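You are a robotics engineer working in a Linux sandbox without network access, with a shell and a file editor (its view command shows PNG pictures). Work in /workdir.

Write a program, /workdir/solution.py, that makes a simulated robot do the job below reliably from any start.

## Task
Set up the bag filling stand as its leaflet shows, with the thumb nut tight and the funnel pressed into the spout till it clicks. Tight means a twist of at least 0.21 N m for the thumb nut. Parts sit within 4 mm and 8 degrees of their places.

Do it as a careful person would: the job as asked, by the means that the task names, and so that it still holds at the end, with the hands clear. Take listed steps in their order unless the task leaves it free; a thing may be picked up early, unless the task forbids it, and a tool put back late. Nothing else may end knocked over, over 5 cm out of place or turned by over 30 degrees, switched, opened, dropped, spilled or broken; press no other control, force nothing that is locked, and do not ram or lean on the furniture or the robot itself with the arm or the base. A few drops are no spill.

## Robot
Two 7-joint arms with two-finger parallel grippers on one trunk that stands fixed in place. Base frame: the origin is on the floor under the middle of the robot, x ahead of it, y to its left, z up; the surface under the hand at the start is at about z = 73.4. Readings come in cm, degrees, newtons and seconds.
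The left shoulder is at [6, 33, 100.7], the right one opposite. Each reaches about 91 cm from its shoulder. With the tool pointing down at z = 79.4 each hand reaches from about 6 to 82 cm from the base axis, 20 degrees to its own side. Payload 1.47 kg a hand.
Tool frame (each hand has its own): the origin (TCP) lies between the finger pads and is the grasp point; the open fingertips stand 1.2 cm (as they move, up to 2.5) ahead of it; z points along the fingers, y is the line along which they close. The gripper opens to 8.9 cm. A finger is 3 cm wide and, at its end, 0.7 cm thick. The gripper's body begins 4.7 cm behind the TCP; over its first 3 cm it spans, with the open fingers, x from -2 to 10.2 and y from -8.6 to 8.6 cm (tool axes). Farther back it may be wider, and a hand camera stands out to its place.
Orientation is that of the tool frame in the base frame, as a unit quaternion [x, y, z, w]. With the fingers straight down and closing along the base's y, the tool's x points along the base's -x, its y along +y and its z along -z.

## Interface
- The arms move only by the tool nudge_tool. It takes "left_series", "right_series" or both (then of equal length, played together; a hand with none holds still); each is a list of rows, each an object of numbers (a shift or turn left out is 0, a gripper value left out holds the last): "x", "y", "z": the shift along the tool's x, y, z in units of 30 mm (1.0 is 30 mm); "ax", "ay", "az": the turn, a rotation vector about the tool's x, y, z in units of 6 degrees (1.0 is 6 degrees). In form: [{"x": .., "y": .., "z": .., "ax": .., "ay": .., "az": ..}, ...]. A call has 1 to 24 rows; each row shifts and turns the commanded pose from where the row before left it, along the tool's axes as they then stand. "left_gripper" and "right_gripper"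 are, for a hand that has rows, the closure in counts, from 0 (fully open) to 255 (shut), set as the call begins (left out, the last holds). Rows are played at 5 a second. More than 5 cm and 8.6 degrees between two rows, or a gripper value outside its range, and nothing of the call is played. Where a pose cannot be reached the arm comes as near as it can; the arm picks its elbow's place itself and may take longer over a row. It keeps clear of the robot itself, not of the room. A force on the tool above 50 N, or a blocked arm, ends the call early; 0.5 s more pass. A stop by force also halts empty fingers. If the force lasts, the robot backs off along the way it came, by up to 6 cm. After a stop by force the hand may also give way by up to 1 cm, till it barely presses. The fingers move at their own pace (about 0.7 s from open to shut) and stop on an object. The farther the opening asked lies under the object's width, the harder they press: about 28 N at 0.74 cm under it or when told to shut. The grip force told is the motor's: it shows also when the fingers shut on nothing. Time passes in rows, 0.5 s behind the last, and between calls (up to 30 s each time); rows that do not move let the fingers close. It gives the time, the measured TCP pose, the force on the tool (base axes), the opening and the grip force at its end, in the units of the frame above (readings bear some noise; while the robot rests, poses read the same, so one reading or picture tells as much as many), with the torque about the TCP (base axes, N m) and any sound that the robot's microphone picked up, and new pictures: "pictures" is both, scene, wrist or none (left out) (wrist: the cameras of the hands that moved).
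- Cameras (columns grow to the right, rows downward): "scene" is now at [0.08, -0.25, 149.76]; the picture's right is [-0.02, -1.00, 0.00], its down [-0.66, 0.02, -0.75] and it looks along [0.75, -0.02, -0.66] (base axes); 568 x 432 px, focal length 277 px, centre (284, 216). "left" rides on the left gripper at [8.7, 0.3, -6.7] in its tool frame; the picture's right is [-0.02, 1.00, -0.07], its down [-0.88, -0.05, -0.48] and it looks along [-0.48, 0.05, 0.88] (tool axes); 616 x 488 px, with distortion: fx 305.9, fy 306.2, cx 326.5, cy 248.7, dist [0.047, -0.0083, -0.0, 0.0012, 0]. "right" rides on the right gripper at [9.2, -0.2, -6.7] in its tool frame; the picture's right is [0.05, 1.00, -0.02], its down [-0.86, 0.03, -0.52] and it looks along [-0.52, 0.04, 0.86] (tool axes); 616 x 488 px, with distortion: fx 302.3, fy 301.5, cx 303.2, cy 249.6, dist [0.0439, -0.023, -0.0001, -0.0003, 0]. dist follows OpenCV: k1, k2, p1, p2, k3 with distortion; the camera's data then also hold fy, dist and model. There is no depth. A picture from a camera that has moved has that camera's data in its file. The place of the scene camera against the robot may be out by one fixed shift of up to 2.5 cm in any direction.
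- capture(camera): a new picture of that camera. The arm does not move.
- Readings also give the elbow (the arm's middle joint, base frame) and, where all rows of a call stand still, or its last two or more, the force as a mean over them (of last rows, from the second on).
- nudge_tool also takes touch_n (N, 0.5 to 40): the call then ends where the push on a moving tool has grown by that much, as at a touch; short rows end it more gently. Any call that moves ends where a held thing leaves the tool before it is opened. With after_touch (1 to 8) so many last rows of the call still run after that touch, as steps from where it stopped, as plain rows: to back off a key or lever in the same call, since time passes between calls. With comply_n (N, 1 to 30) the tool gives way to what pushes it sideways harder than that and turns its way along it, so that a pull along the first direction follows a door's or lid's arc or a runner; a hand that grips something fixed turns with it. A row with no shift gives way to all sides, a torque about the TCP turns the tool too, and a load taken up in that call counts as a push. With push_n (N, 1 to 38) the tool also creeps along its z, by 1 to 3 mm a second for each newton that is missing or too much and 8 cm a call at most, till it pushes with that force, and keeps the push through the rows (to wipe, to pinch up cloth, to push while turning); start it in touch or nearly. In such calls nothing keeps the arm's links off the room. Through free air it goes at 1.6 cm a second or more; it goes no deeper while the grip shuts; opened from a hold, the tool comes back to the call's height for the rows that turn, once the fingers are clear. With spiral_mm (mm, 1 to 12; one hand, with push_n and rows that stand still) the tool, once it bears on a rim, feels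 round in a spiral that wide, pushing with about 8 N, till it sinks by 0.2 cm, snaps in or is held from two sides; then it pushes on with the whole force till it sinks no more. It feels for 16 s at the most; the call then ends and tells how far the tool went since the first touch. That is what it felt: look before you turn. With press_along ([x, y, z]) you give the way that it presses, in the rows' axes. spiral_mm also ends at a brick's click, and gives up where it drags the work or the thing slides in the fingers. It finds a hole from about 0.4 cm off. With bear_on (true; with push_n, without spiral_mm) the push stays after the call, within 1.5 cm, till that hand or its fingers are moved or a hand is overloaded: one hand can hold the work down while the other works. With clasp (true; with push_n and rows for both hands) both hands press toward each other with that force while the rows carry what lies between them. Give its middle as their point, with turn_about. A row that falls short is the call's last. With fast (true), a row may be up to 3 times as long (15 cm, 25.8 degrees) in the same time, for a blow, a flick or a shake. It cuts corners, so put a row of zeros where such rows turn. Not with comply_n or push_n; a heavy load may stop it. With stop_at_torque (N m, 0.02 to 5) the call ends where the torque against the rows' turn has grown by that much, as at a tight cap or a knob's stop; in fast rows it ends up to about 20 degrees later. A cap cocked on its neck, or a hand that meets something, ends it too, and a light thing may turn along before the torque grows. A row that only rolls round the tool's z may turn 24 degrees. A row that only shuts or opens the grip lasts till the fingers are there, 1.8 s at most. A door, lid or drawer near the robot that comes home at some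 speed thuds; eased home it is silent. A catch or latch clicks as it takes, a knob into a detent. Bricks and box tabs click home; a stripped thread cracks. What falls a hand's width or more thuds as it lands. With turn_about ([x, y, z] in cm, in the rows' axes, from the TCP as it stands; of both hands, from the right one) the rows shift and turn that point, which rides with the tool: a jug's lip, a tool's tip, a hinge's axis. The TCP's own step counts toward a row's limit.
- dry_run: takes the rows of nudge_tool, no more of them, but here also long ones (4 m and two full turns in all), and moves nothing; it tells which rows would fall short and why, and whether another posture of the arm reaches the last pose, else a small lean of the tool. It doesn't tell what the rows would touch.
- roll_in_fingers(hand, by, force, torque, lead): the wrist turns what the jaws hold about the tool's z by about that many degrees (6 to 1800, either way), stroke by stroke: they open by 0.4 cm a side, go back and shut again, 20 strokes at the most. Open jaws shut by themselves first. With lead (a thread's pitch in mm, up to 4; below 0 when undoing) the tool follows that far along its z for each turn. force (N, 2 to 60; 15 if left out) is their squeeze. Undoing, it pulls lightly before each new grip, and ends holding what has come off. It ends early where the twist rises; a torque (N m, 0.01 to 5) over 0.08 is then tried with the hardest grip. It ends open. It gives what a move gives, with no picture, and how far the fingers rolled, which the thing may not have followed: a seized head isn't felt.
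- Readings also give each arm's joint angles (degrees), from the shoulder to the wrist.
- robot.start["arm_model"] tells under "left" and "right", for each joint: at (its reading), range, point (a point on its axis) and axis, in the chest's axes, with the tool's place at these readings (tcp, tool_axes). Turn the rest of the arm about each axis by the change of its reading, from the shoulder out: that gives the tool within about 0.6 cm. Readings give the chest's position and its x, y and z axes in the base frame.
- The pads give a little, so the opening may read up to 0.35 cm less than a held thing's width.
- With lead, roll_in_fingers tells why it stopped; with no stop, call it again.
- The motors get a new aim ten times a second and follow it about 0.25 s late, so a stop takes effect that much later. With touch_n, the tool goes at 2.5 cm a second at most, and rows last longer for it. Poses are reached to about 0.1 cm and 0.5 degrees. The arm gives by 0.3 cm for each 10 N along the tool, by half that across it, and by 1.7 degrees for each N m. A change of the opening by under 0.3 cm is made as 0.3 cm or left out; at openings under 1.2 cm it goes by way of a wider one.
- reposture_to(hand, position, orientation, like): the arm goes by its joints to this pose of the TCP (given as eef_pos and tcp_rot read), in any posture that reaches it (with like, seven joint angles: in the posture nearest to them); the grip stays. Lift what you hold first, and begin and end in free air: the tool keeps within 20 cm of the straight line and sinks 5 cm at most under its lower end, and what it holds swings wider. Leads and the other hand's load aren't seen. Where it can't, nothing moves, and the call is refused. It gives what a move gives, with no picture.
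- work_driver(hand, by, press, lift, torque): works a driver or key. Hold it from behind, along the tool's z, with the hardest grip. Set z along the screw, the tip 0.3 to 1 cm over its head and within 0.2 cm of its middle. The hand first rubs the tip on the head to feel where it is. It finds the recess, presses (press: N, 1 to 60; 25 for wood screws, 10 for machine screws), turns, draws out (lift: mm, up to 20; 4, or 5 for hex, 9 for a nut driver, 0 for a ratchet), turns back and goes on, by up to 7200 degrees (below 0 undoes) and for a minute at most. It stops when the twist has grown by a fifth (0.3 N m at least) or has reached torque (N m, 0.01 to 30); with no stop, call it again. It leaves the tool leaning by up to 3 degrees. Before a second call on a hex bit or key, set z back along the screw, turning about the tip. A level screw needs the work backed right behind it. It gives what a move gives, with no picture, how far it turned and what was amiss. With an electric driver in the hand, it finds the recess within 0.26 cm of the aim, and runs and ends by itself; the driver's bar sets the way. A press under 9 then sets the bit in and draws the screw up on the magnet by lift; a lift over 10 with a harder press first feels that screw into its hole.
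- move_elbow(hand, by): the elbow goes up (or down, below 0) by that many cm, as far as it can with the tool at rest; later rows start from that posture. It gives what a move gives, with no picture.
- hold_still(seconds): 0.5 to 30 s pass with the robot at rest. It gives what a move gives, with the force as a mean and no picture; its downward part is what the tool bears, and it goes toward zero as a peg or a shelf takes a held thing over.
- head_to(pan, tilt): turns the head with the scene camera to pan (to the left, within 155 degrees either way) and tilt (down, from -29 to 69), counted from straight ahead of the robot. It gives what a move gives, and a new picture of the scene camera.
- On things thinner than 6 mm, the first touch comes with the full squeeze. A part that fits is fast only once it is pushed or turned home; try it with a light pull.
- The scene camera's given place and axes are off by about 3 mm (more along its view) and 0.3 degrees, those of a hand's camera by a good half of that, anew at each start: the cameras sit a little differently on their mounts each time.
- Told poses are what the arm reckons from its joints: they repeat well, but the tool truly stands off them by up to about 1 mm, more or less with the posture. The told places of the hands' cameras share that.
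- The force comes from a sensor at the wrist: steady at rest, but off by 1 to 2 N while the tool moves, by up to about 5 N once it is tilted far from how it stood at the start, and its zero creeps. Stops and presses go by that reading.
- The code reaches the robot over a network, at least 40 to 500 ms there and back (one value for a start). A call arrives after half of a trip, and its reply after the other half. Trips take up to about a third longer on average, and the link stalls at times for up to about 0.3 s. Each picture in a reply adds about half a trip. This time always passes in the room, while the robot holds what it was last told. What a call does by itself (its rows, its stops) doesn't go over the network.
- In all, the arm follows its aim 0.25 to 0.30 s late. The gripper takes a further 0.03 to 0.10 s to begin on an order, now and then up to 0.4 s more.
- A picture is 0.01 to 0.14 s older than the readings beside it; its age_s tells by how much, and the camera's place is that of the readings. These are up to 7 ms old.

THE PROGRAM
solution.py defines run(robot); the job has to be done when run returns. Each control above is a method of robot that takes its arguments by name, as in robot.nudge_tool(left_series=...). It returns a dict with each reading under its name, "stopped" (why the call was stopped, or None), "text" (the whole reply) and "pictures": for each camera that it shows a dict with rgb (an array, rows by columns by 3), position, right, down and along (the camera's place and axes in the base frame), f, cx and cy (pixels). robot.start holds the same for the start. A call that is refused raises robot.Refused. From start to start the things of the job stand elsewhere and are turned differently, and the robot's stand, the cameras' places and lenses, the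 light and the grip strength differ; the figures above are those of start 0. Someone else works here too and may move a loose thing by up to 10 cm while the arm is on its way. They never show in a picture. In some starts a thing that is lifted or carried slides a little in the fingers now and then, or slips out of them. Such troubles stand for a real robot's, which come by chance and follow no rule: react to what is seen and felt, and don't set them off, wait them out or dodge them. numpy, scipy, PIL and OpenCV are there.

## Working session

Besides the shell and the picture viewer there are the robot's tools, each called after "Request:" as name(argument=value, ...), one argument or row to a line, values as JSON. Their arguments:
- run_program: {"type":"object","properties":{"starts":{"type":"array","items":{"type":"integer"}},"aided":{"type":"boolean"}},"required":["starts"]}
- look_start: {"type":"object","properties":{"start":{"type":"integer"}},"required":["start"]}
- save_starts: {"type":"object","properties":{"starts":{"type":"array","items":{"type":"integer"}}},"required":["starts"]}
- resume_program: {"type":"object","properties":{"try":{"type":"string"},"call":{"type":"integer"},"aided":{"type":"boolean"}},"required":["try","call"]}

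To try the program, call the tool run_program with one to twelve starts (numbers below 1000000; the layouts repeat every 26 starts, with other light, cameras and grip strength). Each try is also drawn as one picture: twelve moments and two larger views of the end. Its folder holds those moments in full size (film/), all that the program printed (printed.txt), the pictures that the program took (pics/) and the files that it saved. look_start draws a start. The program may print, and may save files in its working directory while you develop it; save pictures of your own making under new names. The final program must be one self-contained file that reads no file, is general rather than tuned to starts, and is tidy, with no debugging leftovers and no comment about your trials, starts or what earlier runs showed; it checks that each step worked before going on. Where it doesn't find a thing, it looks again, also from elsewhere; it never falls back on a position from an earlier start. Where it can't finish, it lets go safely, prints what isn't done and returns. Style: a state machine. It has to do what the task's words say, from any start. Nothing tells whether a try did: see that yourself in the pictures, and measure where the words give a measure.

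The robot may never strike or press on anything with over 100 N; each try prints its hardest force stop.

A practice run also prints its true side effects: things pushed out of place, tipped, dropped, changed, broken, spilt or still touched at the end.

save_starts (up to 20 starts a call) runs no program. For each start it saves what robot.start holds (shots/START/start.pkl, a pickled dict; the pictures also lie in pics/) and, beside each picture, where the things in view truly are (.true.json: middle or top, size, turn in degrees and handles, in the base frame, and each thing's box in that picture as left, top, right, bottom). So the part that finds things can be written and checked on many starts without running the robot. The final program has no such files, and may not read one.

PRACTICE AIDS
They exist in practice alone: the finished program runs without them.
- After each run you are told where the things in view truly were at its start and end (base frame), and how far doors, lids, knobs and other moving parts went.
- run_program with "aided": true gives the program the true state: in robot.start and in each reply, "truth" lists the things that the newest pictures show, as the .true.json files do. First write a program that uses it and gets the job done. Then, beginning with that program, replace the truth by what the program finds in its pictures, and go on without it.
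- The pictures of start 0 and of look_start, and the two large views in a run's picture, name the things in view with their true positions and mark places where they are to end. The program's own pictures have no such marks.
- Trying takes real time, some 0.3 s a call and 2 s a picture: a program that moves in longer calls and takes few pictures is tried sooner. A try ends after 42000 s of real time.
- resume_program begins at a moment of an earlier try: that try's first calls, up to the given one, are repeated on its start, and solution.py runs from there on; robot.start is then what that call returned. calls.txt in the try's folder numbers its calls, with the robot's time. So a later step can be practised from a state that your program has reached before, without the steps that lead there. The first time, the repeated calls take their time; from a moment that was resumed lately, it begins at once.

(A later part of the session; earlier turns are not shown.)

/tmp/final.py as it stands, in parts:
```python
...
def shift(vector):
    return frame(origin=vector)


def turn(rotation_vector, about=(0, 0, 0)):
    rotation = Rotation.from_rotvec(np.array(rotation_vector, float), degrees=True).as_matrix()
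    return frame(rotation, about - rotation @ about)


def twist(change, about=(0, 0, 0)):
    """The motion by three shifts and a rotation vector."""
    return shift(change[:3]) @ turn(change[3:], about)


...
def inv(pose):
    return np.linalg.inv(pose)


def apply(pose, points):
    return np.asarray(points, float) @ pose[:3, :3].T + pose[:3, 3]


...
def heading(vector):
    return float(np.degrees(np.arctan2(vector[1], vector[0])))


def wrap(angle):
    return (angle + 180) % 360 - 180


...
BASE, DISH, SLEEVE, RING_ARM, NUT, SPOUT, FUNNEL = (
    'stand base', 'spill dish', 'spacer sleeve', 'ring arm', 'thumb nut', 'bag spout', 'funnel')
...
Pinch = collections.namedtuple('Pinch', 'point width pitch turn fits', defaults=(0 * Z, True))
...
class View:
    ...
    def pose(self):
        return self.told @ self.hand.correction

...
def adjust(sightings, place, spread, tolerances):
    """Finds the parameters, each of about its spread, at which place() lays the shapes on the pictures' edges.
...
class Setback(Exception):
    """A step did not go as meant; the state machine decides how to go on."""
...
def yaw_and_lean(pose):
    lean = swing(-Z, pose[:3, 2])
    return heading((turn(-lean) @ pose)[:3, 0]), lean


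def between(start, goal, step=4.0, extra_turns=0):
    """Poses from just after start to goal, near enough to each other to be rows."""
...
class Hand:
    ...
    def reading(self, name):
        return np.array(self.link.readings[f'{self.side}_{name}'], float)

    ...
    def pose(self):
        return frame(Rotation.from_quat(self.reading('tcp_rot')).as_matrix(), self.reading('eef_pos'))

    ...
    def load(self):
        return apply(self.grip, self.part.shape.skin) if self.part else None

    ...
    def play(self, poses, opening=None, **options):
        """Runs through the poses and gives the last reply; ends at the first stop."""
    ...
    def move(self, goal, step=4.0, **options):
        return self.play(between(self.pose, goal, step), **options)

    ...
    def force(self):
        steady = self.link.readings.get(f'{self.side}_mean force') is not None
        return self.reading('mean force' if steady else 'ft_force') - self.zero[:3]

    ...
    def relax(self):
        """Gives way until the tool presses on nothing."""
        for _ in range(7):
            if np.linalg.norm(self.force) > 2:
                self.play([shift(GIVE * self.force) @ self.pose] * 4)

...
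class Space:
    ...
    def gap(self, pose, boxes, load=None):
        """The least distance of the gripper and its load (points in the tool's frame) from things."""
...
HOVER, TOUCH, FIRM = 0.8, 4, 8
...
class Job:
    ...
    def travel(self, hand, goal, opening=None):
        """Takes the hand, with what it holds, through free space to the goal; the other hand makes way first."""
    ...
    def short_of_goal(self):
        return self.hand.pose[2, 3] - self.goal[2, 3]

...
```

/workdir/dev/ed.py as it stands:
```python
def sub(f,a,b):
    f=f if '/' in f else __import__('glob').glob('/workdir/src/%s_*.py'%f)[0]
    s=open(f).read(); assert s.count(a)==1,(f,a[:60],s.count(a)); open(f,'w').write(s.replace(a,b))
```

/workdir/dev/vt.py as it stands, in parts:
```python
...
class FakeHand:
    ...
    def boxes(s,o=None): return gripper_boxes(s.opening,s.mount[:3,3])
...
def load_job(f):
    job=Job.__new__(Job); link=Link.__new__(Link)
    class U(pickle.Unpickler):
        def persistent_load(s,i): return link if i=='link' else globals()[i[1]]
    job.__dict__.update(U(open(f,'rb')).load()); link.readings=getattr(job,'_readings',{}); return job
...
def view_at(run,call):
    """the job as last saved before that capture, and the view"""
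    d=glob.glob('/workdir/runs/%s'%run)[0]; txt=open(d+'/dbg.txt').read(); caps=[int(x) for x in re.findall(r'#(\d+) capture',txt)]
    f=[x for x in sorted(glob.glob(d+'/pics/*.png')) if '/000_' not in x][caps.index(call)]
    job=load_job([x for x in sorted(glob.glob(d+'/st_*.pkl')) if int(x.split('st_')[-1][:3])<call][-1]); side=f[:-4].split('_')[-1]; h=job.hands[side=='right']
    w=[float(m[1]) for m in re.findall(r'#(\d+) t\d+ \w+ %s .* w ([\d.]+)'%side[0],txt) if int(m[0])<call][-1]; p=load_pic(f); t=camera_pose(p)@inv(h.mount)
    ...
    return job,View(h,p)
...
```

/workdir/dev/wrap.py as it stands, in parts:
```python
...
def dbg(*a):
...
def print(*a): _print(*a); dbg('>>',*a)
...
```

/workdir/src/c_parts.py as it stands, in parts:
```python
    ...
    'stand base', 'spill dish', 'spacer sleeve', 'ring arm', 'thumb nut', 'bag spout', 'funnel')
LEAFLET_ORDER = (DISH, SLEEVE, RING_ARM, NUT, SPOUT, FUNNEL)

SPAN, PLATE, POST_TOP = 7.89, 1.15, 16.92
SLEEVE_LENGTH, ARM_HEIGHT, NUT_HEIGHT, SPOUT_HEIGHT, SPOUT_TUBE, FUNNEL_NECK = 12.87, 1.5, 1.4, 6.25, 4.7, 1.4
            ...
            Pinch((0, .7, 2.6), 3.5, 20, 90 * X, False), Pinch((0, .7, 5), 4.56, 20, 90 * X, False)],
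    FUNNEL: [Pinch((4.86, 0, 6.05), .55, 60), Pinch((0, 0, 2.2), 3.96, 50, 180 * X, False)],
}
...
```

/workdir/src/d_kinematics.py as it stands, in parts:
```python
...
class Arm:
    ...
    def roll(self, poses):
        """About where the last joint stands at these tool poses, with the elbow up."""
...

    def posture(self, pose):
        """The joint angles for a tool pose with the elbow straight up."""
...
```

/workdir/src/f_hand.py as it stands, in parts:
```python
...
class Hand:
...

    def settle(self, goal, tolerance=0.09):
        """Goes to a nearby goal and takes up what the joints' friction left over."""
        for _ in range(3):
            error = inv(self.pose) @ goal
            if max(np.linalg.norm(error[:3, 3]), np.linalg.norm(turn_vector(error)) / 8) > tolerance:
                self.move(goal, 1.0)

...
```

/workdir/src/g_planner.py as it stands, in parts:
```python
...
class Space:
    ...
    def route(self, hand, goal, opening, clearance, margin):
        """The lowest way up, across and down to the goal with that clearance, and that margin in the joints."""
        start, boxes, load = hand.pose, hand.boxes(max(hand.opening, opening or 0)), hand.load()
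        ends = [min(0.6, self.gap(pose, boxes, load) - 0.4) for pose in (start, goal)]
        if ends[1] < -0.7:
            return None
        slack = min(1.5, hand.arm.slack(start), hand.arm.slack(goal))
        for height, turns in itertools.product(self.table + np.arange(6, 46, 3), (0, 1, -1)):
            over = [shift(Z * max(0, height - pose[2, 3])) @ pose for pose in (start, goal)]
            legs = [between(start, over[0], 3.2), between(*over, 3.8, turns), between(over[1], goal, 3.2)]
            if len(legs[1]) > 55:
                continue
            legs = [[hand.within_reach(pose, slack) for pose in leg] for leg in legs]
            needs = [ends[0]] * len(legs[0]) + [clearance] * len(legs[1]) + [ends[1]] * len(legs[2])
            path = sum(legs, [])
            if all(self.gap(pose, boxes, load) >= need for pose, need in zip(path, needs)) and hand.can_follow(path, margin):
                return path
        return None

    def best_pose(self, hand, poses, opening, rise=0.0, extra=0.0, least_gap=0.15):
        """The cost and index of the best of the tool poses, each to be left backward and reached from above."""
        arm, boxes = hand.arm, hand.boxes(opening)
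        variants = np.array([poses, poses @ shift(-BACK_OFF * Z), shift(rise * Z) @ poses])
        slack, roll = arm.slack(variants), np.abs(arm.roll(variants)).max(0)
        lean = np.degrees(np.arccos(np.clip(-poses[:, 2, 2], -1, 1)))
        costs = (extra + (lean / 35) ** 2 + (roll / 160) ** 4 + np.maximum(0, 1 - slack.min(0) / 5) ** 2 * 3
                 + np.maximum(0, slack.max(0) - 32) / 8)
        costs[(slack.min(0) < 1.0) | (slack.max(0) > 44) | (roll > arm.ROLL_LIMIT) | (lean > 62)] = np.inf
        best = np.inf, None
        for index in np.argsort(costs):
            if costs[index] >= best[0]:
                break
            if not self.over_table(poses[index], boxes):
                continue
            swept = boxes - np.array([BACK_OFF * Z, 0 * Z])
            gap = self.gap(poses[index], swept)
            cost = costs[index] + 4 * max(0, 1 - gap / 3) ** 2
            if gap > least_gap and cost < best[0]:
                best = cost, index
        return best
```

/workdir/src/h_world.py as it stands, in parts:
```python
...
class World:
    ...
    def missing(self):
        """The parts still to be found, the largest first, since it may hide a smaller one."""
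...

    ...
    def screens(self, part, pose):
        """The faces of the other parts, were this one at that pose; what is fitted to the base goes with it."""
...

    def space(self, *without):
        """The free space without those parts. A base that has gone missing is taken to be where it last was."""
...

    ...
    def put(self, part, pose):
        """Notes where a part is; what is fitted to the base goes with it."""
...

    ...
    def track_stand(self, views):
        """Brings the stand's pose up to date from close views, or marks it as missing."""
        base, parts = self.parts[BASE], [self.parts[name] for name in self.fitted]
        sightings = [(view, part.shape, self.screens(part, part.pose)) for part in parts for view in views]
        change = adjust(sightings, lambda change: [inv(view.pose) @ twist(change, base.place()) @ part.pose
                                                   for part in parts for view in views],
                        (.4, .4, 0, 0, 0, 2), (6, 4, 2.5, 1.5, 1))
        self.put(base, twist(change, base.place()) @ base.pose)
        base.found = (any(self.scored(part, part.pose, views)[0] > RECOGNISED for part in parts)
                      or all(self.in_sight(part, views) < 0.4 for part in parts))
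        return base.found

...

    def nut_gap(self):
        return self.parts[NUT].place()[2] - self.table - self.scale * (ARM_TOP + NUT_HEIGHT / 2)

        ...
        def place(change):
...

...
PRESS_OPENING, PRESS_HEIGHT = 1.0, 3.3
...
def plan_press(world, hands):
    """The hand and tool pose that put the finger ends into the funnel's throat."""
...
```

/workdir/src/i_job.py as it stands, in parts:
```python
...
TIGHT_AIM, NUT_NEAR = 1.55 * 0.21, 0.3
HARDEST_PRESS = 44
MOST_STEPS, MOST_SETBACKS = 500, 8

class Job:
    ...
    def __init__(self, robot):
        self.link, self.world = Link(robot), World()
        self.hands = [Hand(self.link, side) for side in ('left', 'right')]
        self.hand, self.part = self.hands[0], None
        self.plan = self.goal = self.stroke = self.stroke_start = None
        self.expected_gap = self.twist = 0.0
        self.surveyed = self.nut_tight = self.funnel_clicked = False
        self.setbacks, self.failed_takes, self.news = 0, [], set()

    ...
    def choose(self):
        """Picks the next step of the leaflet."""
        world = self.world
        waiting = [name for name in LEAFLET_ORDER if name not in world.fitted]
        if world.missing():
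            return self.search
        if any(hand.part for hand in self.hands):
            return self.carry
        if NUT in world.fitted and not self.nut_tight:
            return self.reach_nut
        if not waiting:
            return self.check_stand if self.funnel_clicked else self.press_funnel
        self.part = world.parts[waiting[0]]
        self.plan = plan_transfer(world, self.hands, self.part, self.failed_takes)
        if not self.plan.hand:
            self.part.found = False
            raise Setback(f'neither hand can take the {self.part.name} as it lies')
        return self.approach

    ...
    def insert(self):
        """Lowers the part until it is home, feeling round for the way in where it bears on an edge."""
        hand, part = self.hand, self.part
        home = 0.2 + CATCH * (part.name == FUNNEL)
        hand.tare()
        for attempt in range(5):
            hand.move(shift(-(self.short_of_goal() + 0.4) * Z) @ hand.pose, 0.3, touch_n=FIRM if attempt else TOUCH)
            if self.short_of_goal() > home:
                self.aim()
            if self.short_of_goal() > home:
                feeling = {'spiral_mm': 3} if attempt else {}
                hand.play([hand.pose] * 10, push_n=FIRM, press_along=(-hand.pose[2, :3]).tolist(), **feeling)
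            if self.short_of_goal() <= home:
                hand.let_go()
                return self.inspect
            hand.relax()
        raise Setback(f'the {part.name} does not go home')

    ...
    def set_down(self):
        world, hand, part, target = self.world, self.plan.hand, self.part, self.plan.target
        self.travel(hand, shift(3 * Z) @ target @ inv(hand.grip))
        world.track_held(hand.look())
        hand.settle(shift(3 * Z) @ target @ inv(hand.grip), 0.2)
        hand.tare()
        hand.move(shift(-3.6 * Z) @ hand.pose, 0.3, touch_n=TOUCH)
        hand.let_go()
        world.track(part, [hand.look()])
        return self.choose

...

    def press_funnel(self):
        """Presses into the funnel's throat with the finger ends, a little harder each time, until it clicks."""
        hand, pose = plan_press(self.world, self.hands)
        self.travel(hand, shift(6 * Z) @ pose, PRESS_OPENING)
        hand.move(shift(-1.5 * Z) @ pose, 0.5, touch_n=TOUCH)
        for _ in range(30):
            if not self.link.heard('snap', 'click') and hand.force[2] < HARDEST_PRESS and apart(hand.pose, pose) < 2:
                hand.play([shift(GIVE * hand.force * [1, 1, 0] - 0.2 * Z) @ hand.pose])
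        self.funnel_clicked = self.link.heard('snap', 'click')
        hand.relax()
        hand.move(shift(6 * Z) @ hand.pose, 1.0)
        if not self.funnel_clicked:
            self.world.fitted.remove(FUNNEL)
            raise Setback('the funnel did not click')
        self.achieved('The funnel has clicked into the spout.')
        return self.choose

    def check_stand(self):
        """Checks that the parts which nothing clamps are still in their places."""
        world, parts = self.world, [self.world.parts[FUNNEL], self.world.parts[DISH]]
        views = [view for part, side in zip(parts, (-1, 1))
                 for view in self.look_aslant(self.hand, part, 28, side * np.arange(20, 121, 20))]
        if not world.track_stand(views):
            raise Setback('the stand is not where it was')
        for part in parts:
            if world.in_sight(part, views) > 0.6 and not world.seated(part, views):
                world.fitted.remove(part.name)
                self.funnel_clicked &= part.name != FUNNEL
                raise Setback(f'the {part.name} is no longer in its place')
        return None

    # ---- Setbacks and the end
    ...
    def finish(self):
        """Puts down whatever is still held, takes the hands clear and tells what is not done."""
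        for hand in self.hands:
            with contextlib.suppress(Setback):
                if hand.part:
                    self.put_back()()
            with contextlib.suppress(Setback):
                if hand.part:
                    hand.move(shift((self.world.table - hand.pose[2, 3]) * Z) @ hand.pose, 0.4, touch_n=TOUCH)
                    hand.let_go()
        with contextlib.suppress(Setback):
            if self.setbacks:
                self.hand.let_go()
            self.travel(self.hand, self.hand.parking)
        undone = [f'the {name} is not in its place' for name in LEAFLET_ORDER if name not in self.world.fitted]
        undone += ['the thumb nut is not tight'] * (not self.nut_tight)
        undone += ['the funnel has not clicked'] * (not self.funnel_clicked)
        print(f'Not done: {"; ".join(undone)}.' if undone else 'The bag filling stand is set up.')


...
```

```bash
cd /workdir && grep -n "FORCED DROP funnel" runs/024_start57/dbg.txt; n=$(grep -n "FORCED DROP funnel" runs/024_start57/dbg.txt | cut -d: -f1); sed -n "$n,\$p" runs/024_start57/dbg.txt | grep -v ' capture$\|^BASE' | sed 's/^ *//; s/, / /g' | cut -c1-170 | head -70; ls runs/024_start57/*.pkl | tail -12
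```

```text
1103:FORCED DROP funnel 9 10
FORCED DROP funnel 9 10
#409 t635 play l rows9 {} [61.94 8.75 103.79] F [0.7 -0.4 -0.4] T [0.04 0.13 0.01] w 0.64 28.0 
#410 t636 play l rows2 {'left_gripper': 193} [61.39 8.58 103.79] F [0.4 -0.2 0.1] T [0.04 0.07 0.01] w 2.2 0.1 {'heard': 'thud'}
>> Setback: the funnel has slipped out of the fingers.
STATE recover call 410 real 1283
#411 t637 play l rows1 {'left_gripper': 149} [61.38 8.57 103.78] F [0.44 -0.3 0.2] T [0.04 0.06 0.0] w 3.69 0.1 
#412 t639 play l rows6 {} [61.08 8.28 108.76] F [0.2 -0.6 0.4] T [0.08 0.04 0.01] w 3.69 0.0 
STATE inspect call 412 real 1285
#414 t642 play l rows11 {'left_gripper': 0} [61.35 12.3 105.32] F [0.6 0.4 0.7] T [-0.07 0.09 -0.01] w 8.88 0.2 
track_stand True stand base like 0.37 stand base err [ 0.02 -0.02 -0.09] tilt 0.0/0 yaw -98.4/-98.0 0.2s
seated False funnel like 0.03 funnel err [ 5.57  3.28 13.69] tilt 3.7/153 0.1s offset [ 0.14 -0.2   0.08]
>> Setback: the funnel is not in its place.
STATE recover call 415 real 1289
#416 t644 play l rows1 {'left_gripper': 0} [61.35 12.31 105.32] F [0.58 0.37 0.69] T [-0.05 0.09 -0.01] w 8.88 0.1 
#417 t645 play l rows6 {} [59.99 12.29 110.22] F [0.7 0.5 0.0] T [-0.06 0.08 -0.03] w 8.88 0.1 
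STATE choose call 417 real 1291
STATE search call 417 real 1291
#418 t647 play l rows7 {'left_gripper': 0} [63.19 11.37 94.3] F [0.9 1.7 1.1] T [-0.2 0.18 -0.16] w 8.88 0.1 
#420 t649 play l rows5 {'left_gripper': 0} [57.16 5.34 94.5] F [1.3 1.7 0.7] T [-0.19 0.19 -0.16] w 8.88 0.0 
#422 t651 play l rows4 {'left_gripper': 0} [57.16 11.29 94.4] F [1.2 1.5 1.1] T [-0.17 0.23 -0.14] w 8.88 0.0 
locate False funnel like 0.02 funnel err [ 5.57  3.28 13.69] tilt 3.7/153 10.7s
locate True funnel like 0.63 funnel err [ 0.05  0.12 -0.01] tilt 152.3/153 114.5s
STATE choose call 423 real 1422
plan funnel 16.1 right pitch 140 yaw/lean 131.97756196240252 [-13.85 -52.25   0.  ] staged 1.1s
STATE approach call 423 real 1423
#424 t685 play l rows16 {} [33.99 56.96 104.8] F [-0.3 -0.7 0.4] T [0.12 -0.03 -0.01] w 8.88 0.0 
#425 t686 travel r rows0 {'hand': 'right' 'position': [34.07 -57.12 104.67] 'like': [-40.556514224884 -20.93113508503845 -0.012062629940365222 124.56910537883556 -0.14781
#426 t692 play r rows24 {'right_gripper': 86} [54.43 8.98 92.74] F [-0.4 0.9 0.2] T [-0.14 -0.04 -0.1] w 5.88 0.1 
#427 t693 play r rows1 {'right_gripper': 86} [54.38 8.96 92.76] F [-0.76 0.74 -0.04] T [-0.12 -0.09 -0.07] w 5.88 0.1 
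track True funnel like 0.60 funnel err [0.05 0.12 0.01] tilt 152.6/153 0.1s
#429 t697 travel r rows0 {'hand': 'right' 'position': [54.38 8.96 92.76] 'like': [71.665327442622 27.3283557961481 -21.698330402235467 102.71192884044501 -60.182996493600
#430 t698 play r rows4 {'right_gripper': 86} [54.61 8.97 85.88] F [-0.5 0.8 -0.1] T [-0.12 -0.05 -0.08] w 5.88 0.1 
track True funnel like 0.64 funnel err [ 0.05  0.1  -0.  ] tilt 152.5/153 0.1s
STATE take call 431 real 1456
#432 t699 play r rows1 {} [54.53 8.71 85.89] F [-0.2 0.9 0.0] T [-0.14 -0.02 -0.11] w 5.88 0.0 
#433 t702 play r rows6 {'touch_n': 4} [58.66 7.76 82.89] F [-0.4 1.1 -0.1] T [-0.15 -0.06 -0.13] w 5.88 0.0 
#434 t703 play r rows1 {} [58.52 7.82 82.98] F [-0.3 0.6 -0.3] T [-0.12 -0.07 -0.09] w 5.88 0.1 
#435 t705 play r rows1 {'right_gripper': 255} [58.54 7.78 82.99] F [-0.38 0.7 -0.15] T [-0.12 -0.05 -0.09] w 3.92 27.3 
#436 t706 play r rows4 {'touch_n': 8} [58.52 7.83 85.97] F [-0.7 1.2 -0.7] T [-0.17 -0.1 -0.14] w 3.92 27.9 
STATE set_down call 436 real 1465
>> Setback: the right hand has no free way.
STATE recover call 436 real 1466
STATE choose call 436 real 1466
STATE carry call 436 real 1466
held 0.61 d [ 0.05 -0.01  0.04] [ 0.07 -1.15 -0.21] funnel err [-0.03  0.03 -0.03] tilt 152.4/153 0.3s
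STATE put_back call 437 real 1468
>> Setback: there is no way to put the funnel down.
STATE recover call 437 real 1468
STATE put_back call 437 real 1468
>> Setback: there is no way to put the funnel down.
STATE recover call 437 real 1468
STATE choose call 437 real 1468
STATE carry call 437 real 1468
held 0.61 d [-0.04 -0.01  0.04] [-0.11  0.15 -0.03] funnel err [ 0.   -0.   -0.03] tilt 152.3/153 0.3s
STATE put_back call 438 real 1470
>> Setback: there is no way to put the funnel down.
STATE recover call 438 real 1470
STATE put_back call 438 real 1470
>> Setback: there is no way to put the funnel down.
STATE recover call 438 real 1470
STATE choose call 438 real 1470
STATE carry call 438 real 1470
held 0.60 d [-0.03  0.01  0.03] [0.02 0.3  0.01] funnel err [ 0.03 -0.02 -0.02] tilt 152.4/153 0.4s
STATE put_back call 439 real 1472
>> Setback: there is no way to put the funnel down.
STATE recover call 439 real 1472
STATE put_back call 439 real 1472
>> Setback: there is no way to put the funnel down.
STATE put_back call 439 real 1472
#440 t712 play r rows24 {'touch_n': 4} [58.56 7.83 82.98] F [-0.4 1.2 0.2] T [-0.15 -0.12 -0.12] w 3.92 27.6 {'stopped': '10 (right hand): the force on the tool changed b
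runs/024_start57/st_423_choose.pkl
runs/024_start57/st_431_take.pkl
runs/024_start57/st_436_carry.pkl
runs/024_start57/st_436_choose.pkl
runs/024_start57/st_436_recover.pkl
runs/024_start57/st_437_carry.pkl
runs/024_start57/st_437_choose.pkl
runs/024_start57/st_437_recover.pkl
runs/024_start57/st_438_carry.pkl
runs/024_start57/st_438_choose.pkl
runs/024_start57/st_438_recover.pkl
runs/024_start57/st_439_recover.pkl
```

View /workdir/runs/024_start57/film.png

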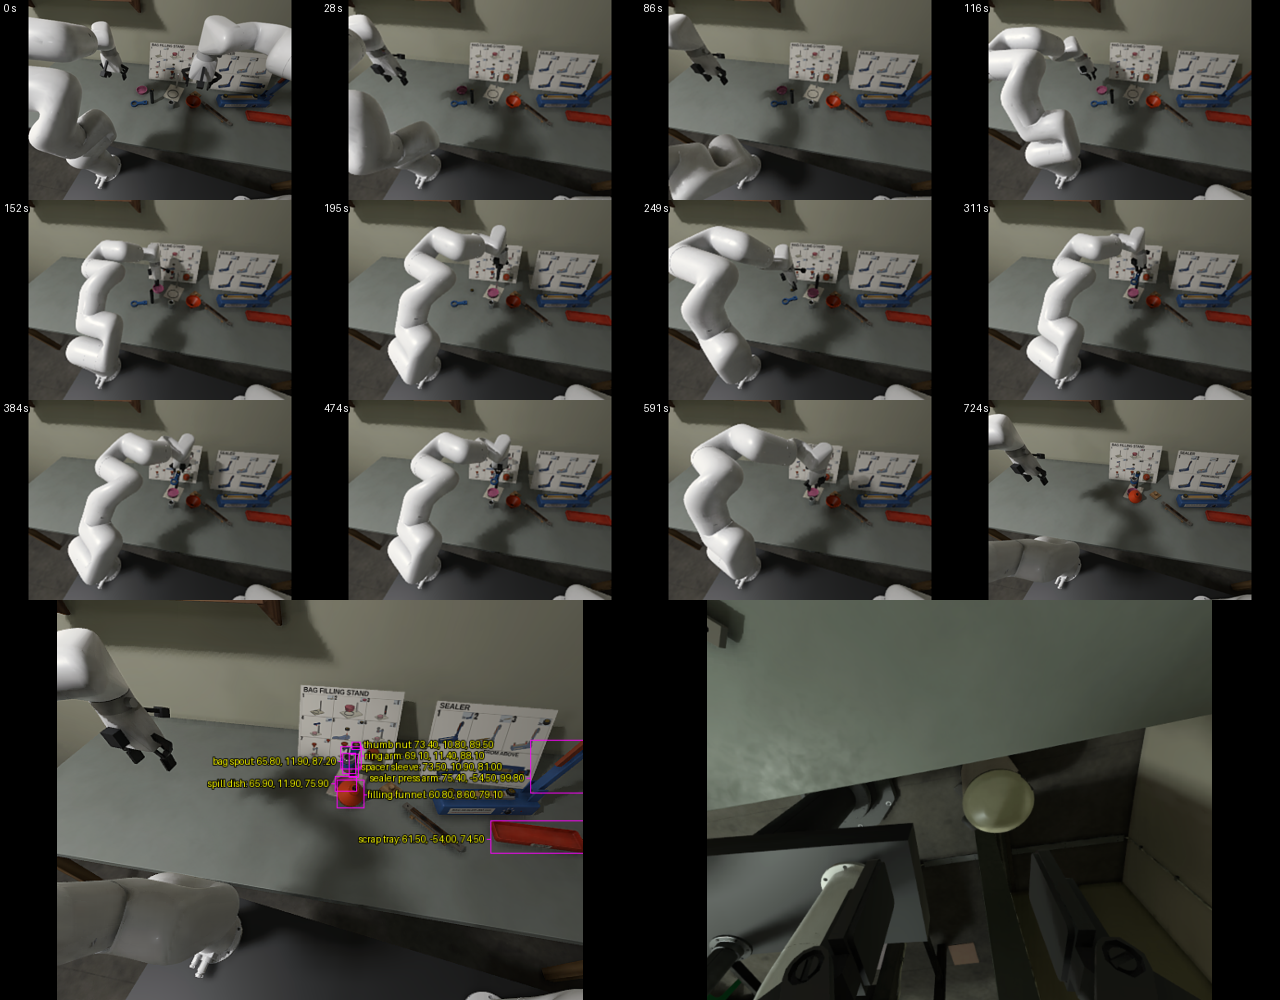

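```bash
cd /workdir && grep -n "^def \|^class \|^[A-Z_, ]* = " src/a_geometry.py src/e_vision.py | cut -c1-150; sed -n '/^def adjust/,/^def likeness/p' src/e_vision.py | head -90; sed -n '/^def twist/,/^$/p' src/a_geometry.py
```

```text
src/a_geometry.py:16:X, Y, Z = np.eye(3)
src/a_geometry.py:19:def unit(v):
src/a_geometry.py:24:def frame(rotation=np.eye(3), origin=(0, 0, 0)):
src/a_geometry.py:30:def shift(vector):
src/a_geometry.py:34:def turn(rotation_vector, about=(0, 0, 0)):
src/a_geometry.py:39:def twist(change, about=(0, 0, 0)):
src/a_geometry.py:44:def turn_vector(rotation):
src/a_geometry.py:48:def inv(pose):
src/a_geometry.py:52:def apply(pose, points):
src/a_geometry.py:56:def angle_between(a, b):
src/a_geometry.py:60:def swing(a, b):
src/a_geometry.py:65:def heading(vector):
src/a_geometry.py:69:def wrap(angle):
src/a_geometry.py:73:def apart(poses, pose):
src/a_geometry.py:78:def closest(poses, pose):
src/e_vision.py:5:LIGHT_RED_YELLOW = np.float32([[1 / 3, 1 / 3, 1 / 3], [1, -1, 0], [0.5, 0.5, -1]])
src/e_vision.py:6:NO_SCREENS = np.zeros((0, 4, 3))
src/e_vision.py:7:RECOGNISED, CERTAIN = 0.38, 0.5
src/e_vision.py:8:SLIDES = ((0, 0, 0), (0, .7, 0), (.6, .2, 0), (-.6, .2, 0), (0, .2, 12), (0, .2, -12), (0, .2, 25), (0, .2, -25))
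src/e_vision.py:11:def camera_pose(picture):
src/e_vision.py:16:def blur(image, sigma):
src/e_vision.py:20:def sample(image, pixels):
src/e_vision.py:25:class View:
src/e_vision.py:107:class Outline:
src/e_vision.py:131:def adjust(sightings, place, spread, tolerances):
src/e_vision.py:159:def refine(part, pose, views, screens, spread, tolerances):
src/e_vision.py:167:def balanced(normals, lengths):
src/e_vision.py:172:def likeness(part, pose, views, screens):
src/e_vision.py:193:def stands_out(part, pose, views):
src/e_vision.py:204:def fit_held(part, grip, view, screens):
src/e_vision.py:221:def proposals(part, rest, spots, view, edge_maps):
src/e_vision.py:247:def distinct(part, scored_poses, count):
src/e_vision.py:257:def stereo_points(view, others, table):
def adjust(sightings, place, spread, tolerances):
    """Finds the parameters, each of about its spread, at which place() lays the shapes on the pictures' edges.

    A sighting is a view, a shape and the quads that may screen it; place() gives the shapes in the cameras' frames.
    """
    spread = np.asarray(spread, float)
    state, eye = np.zeros(len(spread)), np.eye(len(spread))
    for tolerance in tolerances:
        placements = np.array(place(state * spread))
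        slopes = np.array([place((state + 1e-3 * step) * spread) for step in eye]) - placements
        outlines, jacobians = [], []
        for (view, shape, screens), placement, slope in zip(sightings, placements, slopes.swapaxes(0, 1)):
            outline = Outline(view, shape, placement, screens, 3 * tolerance)
            moved = [view.pixels(apply(placement + change, outline.points)) - outline.pixels for change in slope]
            outlines.append(outline)
            jacobians.append(1e3 * (np.array(moved) * outline.normals).sum(2).T)
        step = np.zeros(len(spread))
        for _ in range(5):
            stiffness, pull = eye.copy(), -state
            for outline, jacobian in zip(outlines, jacobians):
                offsets, support = outline.match(jacobian @ step, tolerance)
                weighted = jacobian.T * (outline.weights * support / (25 * tolerance ** 2))
                stiffness, pull = stiffness + weighted @ jacobian, pull + weighted @ offsets
            step = np.linalg.solve(stiffness, pull)
        state = state + step
    return state * spread


def refine(part, pose, views, screens, spread, tolerances):
    """The pose near the given one that fits the views best; spread is for shifts along and turns about x, y, z."""
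    hub, to_cameras = apply(pose, part.hub), inv(np.array([view.pose for view in views]))
    change = adjust([(view, part.shape, screens) for view in views],
                    lambda change: to_cameras @ twist(change, hub) @ pose, spread, tolerances)
    return twist(change, hub) @ pose


def balanced(normals, lengths):
    """Weights for edge points, such that long edges in one direction do not outweigh all the others."""
    return lengths / ((normals @ normals.T) ** 8 @ lengths / lengths.sum() + 0.05)


def likeness(part, pose, views, screens):
def twist(change, about=(0, 0, 0)):
    """The motion by three shifts and a rotation vector."""
    return shift(change[:3]) @ turn(change[3:], about)
```

```bash
cd /workdir && cat src/d_kinematics.py && cat > /tmp/t1.py <<'E'
exec(open('/workdir/dev/vt.py').read())
job=load_job('runs/024_start57/st_436_recover.pkl'); w=job.world; h=job.hand; part=job.part
goal=shift(3*Z)@job.plan.target@inv(h.grip); sp=w.space(part); boxes=h.boxes(); load=h.load()
print('q',h.reading('joint angles'),'start',h.pose[:3,3],yaw_and_lean(h.pose),'goal',goal[:3,3],yaw_and_lean(goal))
print('gaps',sp.gap(h.pose,boxes,load),sp.gap(goal,boxes,load),'roll',h.arm.roll(h.pose),h.arm.roll(goal), h.arm.posture(goal))
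print(h.arm.limits.T)
for dz in range(0,20,3): print(dz,round(sp.gap(shift(dz*Z)@h.pose,boxes,load),2),end='; ')
E
python3 /tmp/t1.py
```

```text
# ----------------------------------------------------------------------------
# Arm kinematics
# ----------------------------------------------------------------------------

class Arm:
    """One arm's chain of joints, in the base frame."""

    ROLL_LIMIT = 150
    EASY_POSTURE = np.array([0., 20, 0, 95, 0, 60, 0])

    def __init__(self, model, chest):
        self.rest = np.array(model['at'])
        self.limits = np.array(model['range'])
        self.points = apply(chest, model['point'])
        self.axes = unit(np.array(model['axis']) @ chest[:3, :3].T)
        tool_axes = Rotation.from_matrix(np.array(model['tool_axes']).T).as_matrix()
        self.tool = chest @ frame(tool_axes, model['tcp'])
        self.shoulder, elbow, wrist, flange = self.points[[0, 3, 4, 6]]
        self.length = np.linalg.norm(elbow - self.shoulder) + np.linalg.norm(wrist - elbow)
        wrist_in_tool = apply(inv(self.tool), wrist)
        self.wrist_back, self.wrist_aside = -wrist_in_tool[2], np.linalg.norm(wrist_in_tool[:2])
        self.roll_sign = np.sign(self.axes[6] @ self.tool[:3, 2])

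    def forward(self, joints):
        """The tool's pose and its Jacobian (cm and degrees per degree)."""
        pose, axes, points = np.eye(4), [], []
        for axis, point, angle in zip(self.axes, self.points, joints - self.rest):
            axes.append(pose[:3, :3] @ axis)
            points.append(apply(pose, point))
            pose = pose @ turn(axis * angle, point)
        pose = pose @ self.tool
        return pose, np.r_[np.radians(np.cross(axes, pose[:3, 3] - points)).T, np.transpose(axes)]

    def follow(self, joints, poses):
        """The joint angles that track the poses with the least joint motion."""
        track = []
        for goal in poses:
            for _ in range(2):
                pose, jacobian = self.forward(joints)
                error = np.r_[goal[:3, 3] - pose[:3, 3], turn_vector(goal @ inv(pose))]
                joints = joints + jacobian.T @ np.linalg.solve(jacobian @ jacobian.T + 1e-4 * np.eye(6), error)
                track.append(joints)
        return np.array(track)

    def shoulder_in_tool(self, poses):
        return np.einsum('...ij,...i->...j', poses[..., :3, :3], self.shoulder - poses[..., :3, 3])

    def slack(self, poses):
        """How much farther the wrist could stretch at these tool poses."""
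        seen = self.shoulder_in_tool(poses)
        return self.length - np.hypot(seen[..., 2] + self.wrist_back,
                                      np.linalg.norm(seen[..., :2], axis=-1) - self.wrist_aside)

    def roll(self, poses):
        """About where the last joint stands at these tool poses, with the elbow up."""
        inward = unit((self.shoulder - poses[..., :3, 3] + self.wrist_back * poses[..., :3, 2]) * [1, 1, 0])
        along = poses[..., :3, 2]
        inward = inward - (along - Z) * ((inward * along).sum(-1) / np.maximum(1 - along[..., 2], 1e-6))[..., None]
        seen = np.einsum('...ij,...i->...j', poses[..., :3, :3], -inward)
        return -self.roll_sign * np.degrees(np.arctan2(seen[..., 1], seen[..., 0]))

    def posture(self, pose):
        """The joint angles for a tool pose with the elbow straight up."""
        joints = self.EASY_POSTURE.copy()
        joints[0] = self.axes[0, 2] * heading(pose[:3, 3] - self.wrist_back * pose[:3, 2] - self.shoulder)
        joints[6] = self.roll(pose)
        return self.follow(joints, between(self.forward(joints)[0], pose))[-1]


q [ 65.1  36.8 -20.5  99.4 -66.2  39.1 -30.7] start [58.52  7.83 85.97] (133.3157073401252, array([-12.88, -52.37,   0.  ])) goal [41.32  6.55 80.43] (-8.089150407161213, array([ -8.72, -61.38,   0.  ]))
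gaps 1.4640920729982345 3.020546372826786 roll -79.33833520018979 80.19747185827919 [ 89.85  30.33 -24.95 123.99 -81.21  48.25 146.54]
[[-175. -116. -175.   -3. -175.  -95. -175.]
 [ 175.  118.  175.  181.  175.  178.  175.]]
0 1.46; 3 0.04; 6 0.04; 9 0.07; 12 2.34; 15 6.0; 18 6.0; 
```

```bash
cd /workdir && for d in runs/01[5-9]* runs/02*; do grep -m1 "stops so far" $d/dbg.txt 2>/dev/null | sed "s|^ *|$d |" | cut -c1-330; done; grep -h "#.*touch_n" runs/022_start5[2-6]/dbg.txt | grep stopped | sed 's/.*rows/rows/; s/T \[.*stopped//' | cut -c1-110 | head -40; cat dev/ed.py
```

```text
runs/024_start61 #430 t805 play r rows9 {'touch_n': 4} [61.82, -22.87, 99.34] F [-0.8, 0.5, 1.1] T [-0.06, 0.07, -0.01] w 0.53 26.6 {'stopped': '8 (right hand): the force on the tool passed its limit at 50 N (the readings are from after the', 'stops so far': '1, the hardest at 50 N'}
rows7 {'touch_n': 4} [61.98, -0.42, 78.05] F [0.5, 0.2, 0.1] ': '7 (left hand): the force on the tool changed 
rows24 {'touch_n': 4} [68.27, -8.35, 92.12] F [1.2, 2.0, -0.8] ': '17 (right hand): the force on the tool chan
rows14 {'touch_n': 4} [68.38, -7.87, 90.46] F [0.1, 0.8, 0.4] ': '14 (right hand): the force on the tool chang
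rows6 {'touch_n': 4} [68.33, -7.93, 93.2] F [0.9, 0.9, 0.4] ': '5 (right hand): the force on the tool changed 
rows3 {'touch_n': 8} [68.37, -7.92, 93.21] F [0.4, 0.7, -0.2] ': '3 (right hand): the force on the tool change
rows20 {'touch_n': 4} [61.35, -4.99, 91.56] F [-0.4, 0.1, 0.3] ': '20 (right hand): the force on the tool chan
rows9 {'touch_n': 4} [62.04, -9.88, 97.98] F [-0.1, 0.5, 0.2] ': '9 (right hand): the force on the tool change
rows15 {'touch_n': 4} [61.35, -4.99, 95.04] F [0.1, -0.4, 0.6] ': '14 (right hand): the force on the tool chan
rows7 {'touch_n': 4} [61.96, -16.37, 78.28] F [0.0, 0.6, 0.4] ': '7 (right hand): the force on the tool change
rows10 {'touch_n': 4} [71.0, -12.58, 87.25] F [-0.3, 0.2, 0.5] ': '10 (right hand): the force on the tool chan
rows4 {'touch_n': 8} [51.5, -9.23, 79.24] F [-0.2, 0.6, 0.1] ': '4 (right hand): the held thing left the tool;
rows14 {'touch_n': 4} [70.94, -12.57, 90.58] F [-0.2, 0.6, 0.4] ': '14 (right hand): the force on the tool cha
rows6 {'touch_n': 4} [70.95, -12.64, 92.93] F [2.0, 0.8, 0.2] ': '6 (right hand): the force on the tool change
rows20 {'touch_n': 4} [63.15, -12.19, 93.14] F [-0.3, -0.2, -1.1] ': '17 (right hand): the force on the tool c
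rows9 {'touch_n': 4} [58.94, -14.59, 98.58] F [0.1, 0.1, 0.3] ': '9 (right hand): the force on the tool change
rows15 {'touch_n': 4} [63.23, -12.2, 95.2] F [-0.4, 0.3, 0.1] ': '14 (right hand): the force on the tool chang
rows7 {'touch_n': 4} [54.34, -5.87, 77.09] F [-0.6, -0.5, 0.7] ': '7 (left hand): the force on the tool change
rows24 {'touch_n': 4} [63.87, 1.87, 92.03] F [-0.9, 0.5, -0.5] ': '13 (left hand): the force on the tool chang
rows22 {'touch_n': 8} [63.84, 1.9, 86.05] F [-1.6, 1.6, 0.6] ': '22 (left hand): the force on the tool changed
rows14 {'touch_n': 4} [63.79, 1.75, 90.48] F [-0.3, 0.0, -0.3] ': '11 (left hand): the force on the tool chang
rows6 {'touch_n': 8} [63.77, 1.77, 89.38] F [-0.5, 0.3, 0.6] ': '6 (left hand): the force on the tool changed 
rows6 {'touch_n': 4} [63.67, 1.83, 92.12] F [-1.8, -1.6, -1.5] ': '6 (right hand): the force on the tool chang
rows3 {'touch_n': 8} [63.63, 1.8, 91.74] F [0.1, -0.4, -1.1] ': '3 (right hand): the force on the tool changed
rows20 {'touch_n': 4} [57.67, -2.83, 90.47] F [-0.2, -2.0, -0.7] ': '20 (right hand): the force on the tool ch
rows9 {'touch_n': 4} [53.85, 0.39, 96.81] F [-0.7, -0.9, -0.8] ': '9 (right hand): the force on the tool chang
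rows16 {'touch_n': 4} [57.69, -2.66, 93.89] F [-1.2, -1.5, -0.1] ': '16 (right hand): the force on the tool ch
rows9 {'touch_n': 4} [67.42, 7.07, 87.1] F [0.1, -0.1, 0.3] ': '9 (left hand): the force on the tool changed b
rows14 {'touch_n': 4} [67.51, 7.09, 90.53] F [0.0, 0.1, 0.1] ': '14 (left hand): the force on the tool changed
rows6 {'touch_n': 4} [67.54, 7.17, 93.09] F [-0.9, 0.3, 0.2] ': '6 (left hand): the force on the tool changed 
rows3 {'touch_n': 8} [67.55, 7.16, 93.11] F [-0.7, 0.1, 0.0] ': '3 (left hand): the force on the tool changed 
rows20 {'touch_n': 4} [59.55, 7.37, 92.0] F [-0.9, -0.8, 0.2] ': '20 (left hand): the force on the tool change
rows9 {'touch_n': 4} [54.77, 7.9, 98.79] F [-0.2, -0.1, 0.7] ': '9 (left hand): the force on the tool changed 
rows15 {'touch_n': 4} [59.76, 7.72, 95.01] F [-0.2, 0.2, 0.7] ': '14 (left hand): the force on the tool change
rows7 {'touch_n': 4} [61.55, 10.57, 78.57] F [-0.3, -0.2, 0.4] ': '7 (left hand): the force on the tool change
rows24 {'touch_n': 4} [71.42, 13.73, 90.85] F [-1.5, 2.5, -1.1] ': '22 (left hand): the force on the tool chan
rows13 {'touch_n': 8} [71.42, 13.75, 87.79] F [-0.5, 0.1, 0.5] ': '13 (left hand): the force on the tool chang
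rows12 {'touch_n': 4} [38.59, 22.32, 76.49] F [-0.9, 0.3, 1.2] ': '11 (left hand): the force on the tool chang
rows14 {'touch_n': 4} [71.52, 13.77, 91.92] F [-0.8, 0.2, -0.6] ': '11 (left hand): the force on the tool chan
rows6 {'touch_n': 4} [71.58, 13.89, 93.62] F [-0.9, 0.0, 0.4] ': '6 (left hand): the force on the tool changed
rows3 {'touch_n': 8} [71.54, 13.89, 93.55] F [-1.1, 0.2, -0.4] ': '3 (left hand): the force on the tool change
def sub(f,a,b):
    f=f if '/' in f else __import__('glob').glob('/workdir/src/%s_*.py'%f)[0]
    s=open(f).read(); assert s.count(a)==1,(f,a[:60],s.count(a)); open(f,'w').write(s.replace(a,b))
```

```bash
cd /workdir && cp -r src /tmp/src_before_025 && cat > /tmp/e.py <<'E'
exec(open('dev/ed.py').read())
sub('c',"FUNNEL: [Pinch((4.86, 0, 6.05), .55, 60), Pinch((0, 0, 2.2), 3.96, 50, 180 * X, False)],",
"FUNNEL: [Pinch((4.86, 0, 6.05), .55, 60), Pinch((0, 0, 2.2), 3.96, 50, 180 * X, False),\n             Pinch((0, .6, 1.3), 3.96, 10, 100 * X, False)],")
sub('c',"LEAFLET_ORDER = (DISH, SLEEVE, RING_ARM, NUT, SPOUT, FUNNEL)\n","LEAFLET_ORDER = (DISH, SLEEVE, RING_ARM, NUT, SPOUT, FUNNEL)\nSWINGING = (RING_ARM, SPOUT, FUNNEL)\n")
sub('f','''    def settle(self, goal''','''    def lower(self, depth, force):
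        """Goes down by that depth, slowly toward the end, or until it touches with that force."""
        near, end = (shift(-way * Z) @ self.pose for way in (max(depth - 1.6, 0), depth))
        return self.play(between(self.pose, near, 0.3)[:-1] + [near] + between(near, end, 0.17), touch_n=force)

    def settle(self, goal''')
sub('f',"between(self.pose, near, 0.3)[:-1] + [near] + between","between(self.pose, near, 0.3) + between")
sub('g','''        """The lowest way up, across and down to the goal with that clearance, and that margin in the joints."""''',
'''        """The lowest way up, across and down to the goal with that clearance, and that margin in the joints.

        From under something, the way up begins with a step aside.
        """''')
sub('g','''        for height, turns in itertools.product(self.table + np.arange(6, 46, 3), (0, 1, -1)):
            over = [shift(Z * max(0, height - pose[2, 3])) @ pose for pose in (start, goal)]
            legs = [between(start, over[0], 3.2), between(*over, 3.8, turns), between(over[1], goal, 3.2)]
''','''        covered = min(self.gap(shift(rise * Z) @ start, boxes, load) for rise in range(1, 16)) < ends[0]
        asides = [[]] + [between(start, shift(5 * way) @ start, 1.5) for way in (-X, Y, -Y, X) if covered]
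        for aside, height, turns in itertools.product(asides, self.table + np.arange(6, 46, 3), (0, 1, -1)):
            foot = [start, *aside][-1]
            over = [shift(Z * max(0, height - pose[2, 3])) @ pose for pose in (foot, goal)]
            legs = [aside + between(foot, over[0], 3.2), between(*over, 3.8, turns), between(over[1], goal, 3.2)]
''')
sub('g',"| (lean > 62)] = np.inf","| (lean > most_lean)] = np.inf")
sub('g',"        arm, boxes = hand.arm, hand.boxes(opening)\n","        arm, boxes, most_lean = hand.arm, hand.boxes(opening), 70 if hand.part else 62\n")
sub('h','''        """Brings the stand's pose up to date from close views, or marks it as missing."""
        base, parts = self.parts[BASE], [self.parts[name] for name in self.fitted]
        sightings = [(view, part.shape, self.screens(part, part.pose)) for part in parts for view in views]
        change = adjust(sightings, lambda change: [inv(view.pose) @ twist(change, base.place()) @ part.pose
                                                   for part in parts for view in views],
                        (.4, .4, 0, 0, 0, 2), (6, 4, 2.5, 1.5, 1))
        self.put(base, twist(change, base.place()) @ base.pose)
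''','''        """Brings the stand's pose and the ring arm's swing on the post up to date, or marks the stand as missing."""
        base, parts = self.parts[BASE], [self.parts[name] for name in self.fitted]

        def poses(x, y, yaw, swung):
            return [twist((x, y, 0, 0, 0, yaw), base.place()) @ turn(Z * swung * (part.name in SWINGING), base.pose[:3, 3])
                    @ part.pose for part in parts]

        change = adjust([(view, part.shape, self.screens(part, part.pose)) for part in parts for view in views],
                        lambda change: [inv(view.pose) @ pose for pose in poses(*change) for view in views],
                        (.4, .4, 2, 2), (6, 4, 2.5, 1.5, 1))
        for part, pose in zip(parts, poses(*change)):
            part.pose = pose
''')
sub('h','''    def nut_gap(self):''','''    def skew(self):
        """How far the spout stands to one side of the base's middle line, as a vector."""
        base = self.parts[BASE].pose
        return base[:3, 1] * apply(inv(base), self.parts[SPOUT].place())[1]

    def nut_gap(self):''')
sub('i',"hand.move(shift(-(self.short_of_goal() + 0.4) * Z) @ hand.pose, 0.3, touch_n=FIRM if attempt else TOUCH)","hand.lower(self.short_of_goal() + 0.4, FIRM if attempt else TOUCH)")
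sub('i',"hand.move(shift(-3.6 * Z) @ hand.pose, 0.3, touch_n=TOUCH)","hand.lower(3.6, TOUCH)")
sub('i',"hand.move(shift((self.world.table - hand.pose[2, 3]) * Z) @ hand.pose, 0.4, touch_n=TOUCH)","hand.lower(hand.pose[2, 3] - self.world.table, TOUCH)")
sub('i','''    def press_funnel(self):
        """Presses into the funnel's throat with the finger ends, a little harder each time, until it clicks."""
        hand, pose = plan_press(self.world, self.hands)
        self.travel(hand, shift(6 * Z) @ pose, PRESS_OPENING)
        hand.move(shift(-1.5 * Z) @ pose, 0.5, touch_n=TOUCH)
''','''    def touch_funnel(self):
        """Sets the finger ends into the funnel's throat."""
        hand, pose = plan_press(self.world, self.hands)
        self.travel(hand, shift(6 * Z) @ pose, PRESS_OPENING)
        hand.lower(7.2, TOUCH)
        return self.square_arm if self.funnel_clicked else self.press_funnel

    def press_funnel(self):
        """Presses a little harder each time, until the funnel clicks."""
        hand, pose = self.hand, self.hand.pose
''')
sub('i',"self.check_stand if self.funnel_clicked else self.press_funnel","self.check_stand if self.funnel_clicked else self.touch_funnel")
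sub('i','''    def check_stand(self):
        """Checks that the parts which nothing clamps are still in their places."""''','''    def square_arm(self):
        """Swings a ring arm that stands askew on the post back over the dish, bearing down to keep the stand still."""
        hand = self.hand
        hand.play([hand.pose] * 10, push_n=1.5 * FIRM, press_along=(-hand.pose[2, :3]).tolist())
        goal = hand.pose[:3, 3] - self.world.skew()
        for _ in range(4):
            hand.move(shift((goal - hand.pose[:3, 3]) * [1, 1, 0]) @ hand.pose, 0.1)
        hand.relax()
        hand.move(shift(6 * Z) @ hand.pose, 1.0)
        self.setbacks += 1
        return self.check_stand

    def check_stand(self):
        """Checks that the loose parts are still in their places, and the spout over the dish."""''')
sub('i','''                raise Setback(f'the {part.name} is no longer in its place')
        return None''','''                raise Setback(f'the {part.name} is no longer in its place')
        self.squared = np.linalg.norm(world.skew()) < MOST_SKEW
        return None if self.squared else self.touch_funnel''')
sub('i',"self.surveyed = self.nut_tight = self.funnel_clicked = False","self.surveyed = self.nut_tight = self.funnel_clicked = self.squared = False")
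sub('i',"HARDEST_PRESS = 44\n","HARDEST_PRESS, MOST_SKEW = 44, 0.3\n")
sub('i',"""* (not self.funnel_clicked)
""","""* (not self.funnel_clicked)
        undone += ['the spout was not seen over the dish'] * (not self.squared)
""")
E
python3 /tmp/e.py && cat > dev/t_swing.py <<'E'
exec(open('/workdir/dev/vt.py').read())
for run in sys.argv[1:]:
  for d in sorted(glob.glob('/workdir/runs/%s*'%run)):
    txt=open(d+'/dbg.txt').read(); out=[]
    for f in sorted(glob.glob(d+'/st_*_align.pkl')+glob.glob(d+'/st_*_inspect.pkl')+glob.glob(d+'/st_*_check_stand.pkl')):
        n=int(f.split('st_')[-1][:3]); job=load_job(f); w=job.world
        if not job.nut_tight: continue
        caps=[int(x) for x in re.findall(r'#(\d+) capture',txt) if int(x)>n][:2]
        V=[view_at(d.split('/')[-1],c)[1] for c in caps]
        sw=lambda: wrap(heading(w.parts[RING_ARM].pose[:3,0])-heading(w.parts[BASE].pose[:3,0]))
        s0=sw()
        if 'align' in f:
            for v in V: job.part.pose=v.told@inv(v.hand.mount)@job.hand.grip; w.track_stand([v])
        else: w.track_stand(V)
        out.append('%s%s %.1f>%.1f'%(job.part.name[0],f.split('_')[-1][0],s0,sw())+(' skew %.2f'%np.linalg.norm(w.skew()) if 'check' in f else ''))
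    print(d.split('/')[-1],' | '.join(out),flush=True)
E
ls runs | tr '\n' ' '; python3 dev/t_swing.py 022 024
```

```text
002_start1 003_start0 004_start0 005_start0 006_start2 007_start0 008_start2 009_start2 010_start2 011_start0 011_start1 011_start10 011_start11 011_start3 011_start5 011_start6 011_start7 011_start8 011_start9 012_start1 012_start11 012_start3 012_start6 012_start9 013_start2 014_start2 015_start2 016_start2 017_start3 018_start3 019_start0 019_start1 019_start4 019_start5 020_start10 020_start11 020_start12 020_start28 020_start6 020_start7 020_start8 020_start9 021_start26 021_start27 021_start29 021_start30 021_start31 021_start33 021_start34 021_start35 021_start36 021_start6 022_start29 022_start30 022_start32 022_start37 022_start38 022_start52 022_start53 022_start54 022_start55 022_start56 023_start38 024_start57 024_start58 024_start59 024_start60 024_start61 024_start62 022_start29 ba 0.0>-0.1 | bi 0.0>-0.1 | fa 0.0>-0.5 | fi 0.0>-0.6 | fs 0.0>-0.4 skew 0.03
022_start30 ba -0.4>-0.4 | bi -0.4>-0.4 | fa -0.4>-0.2 | fi -0.4>-0.1 | fs -0.4>-0.3 skew 0.08
022_start32 ba 0.0>0.3 | bi 0.0>0.3 | fa 0.0>0.4 | fi 0.0>0.1 | fs 0.0>0.5 skew 0.15
022_start37 ba -0.6>-0.9 | bi -0.6>-0.6 | fa -0.6>-0.9 | fi -0.6>-0.7 | fs -0.6>-0.2 skew 0.01
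022_start38 ba -0.2>0.0 | bi -0.2>-0.1 | fa -0.2>0.0 | fi -0.2>0.1 | fs -0.2>0.4 skew 0.05
022_start52 ba -0.2>0.1 | bi -0.2>-0.0 | fa -0.2>-0.1 | fi -0.2>0.1 | fs -0.2>0.4 skew 0.03
022_start53 ba -0.0>0.4 | bi -0.0>0.3 | fa -0.0>0.5 | fi -0.0>0.3 | fs -0.0>0.6 skew 0.15
022_start54 ba -0.2>0.2 | bi -0.2>0.2 | fa -0.2>0.3 | fi -0.2>0.5 | fs -0.2>1.0 skew 0.10
022_start55 ba 0.1>0.3 | bi 0.1>0.1 | fa 0.1>0.3 | fi 0.1>0.1 | fs 0.1>-0.7 skew 0.11
022_start56 ba -0.4>-0.3 | bi -0.4>-0.4 | fa -0.4>-0.3 | fi -0.4>0.1 | fs -0.4>-0.7 skew 0.05
024_start57 ba 0.3>-0.0 | bi 0.3>-0.1 | fi 0.3>-0.5
024_start58 ba 0.5>-1.3 | bi 0.5>-0.9 | fa 0.5>0.4 | fi 0.5>0.5 | fs 0.5>0.5 skew 0.02
024_start59 ba -0.4>-0.8 | bi -0.4>-0.6 | fa -0.4>-0.4 | fi -0.4>-0.3 | fs -0.4>0.7 skew 0.09
024_start60 ba -0.7>-1.4 | bi -0.7>-1.5
024_start61 bi -0.1>6.1 | ba -0.1>6.4 | bi -0.1>5.9 | fa -0.1>5.9 | fi -0.1>4.8 | fs -0.1>4.5 skew 0.67
024_start62 ba -0.5>0.6 | bi -0.5>0.5 | fa -0.5>0.7 | fi -0.5>-0.4 | fs -0.5>0.4 skew 0.16
```

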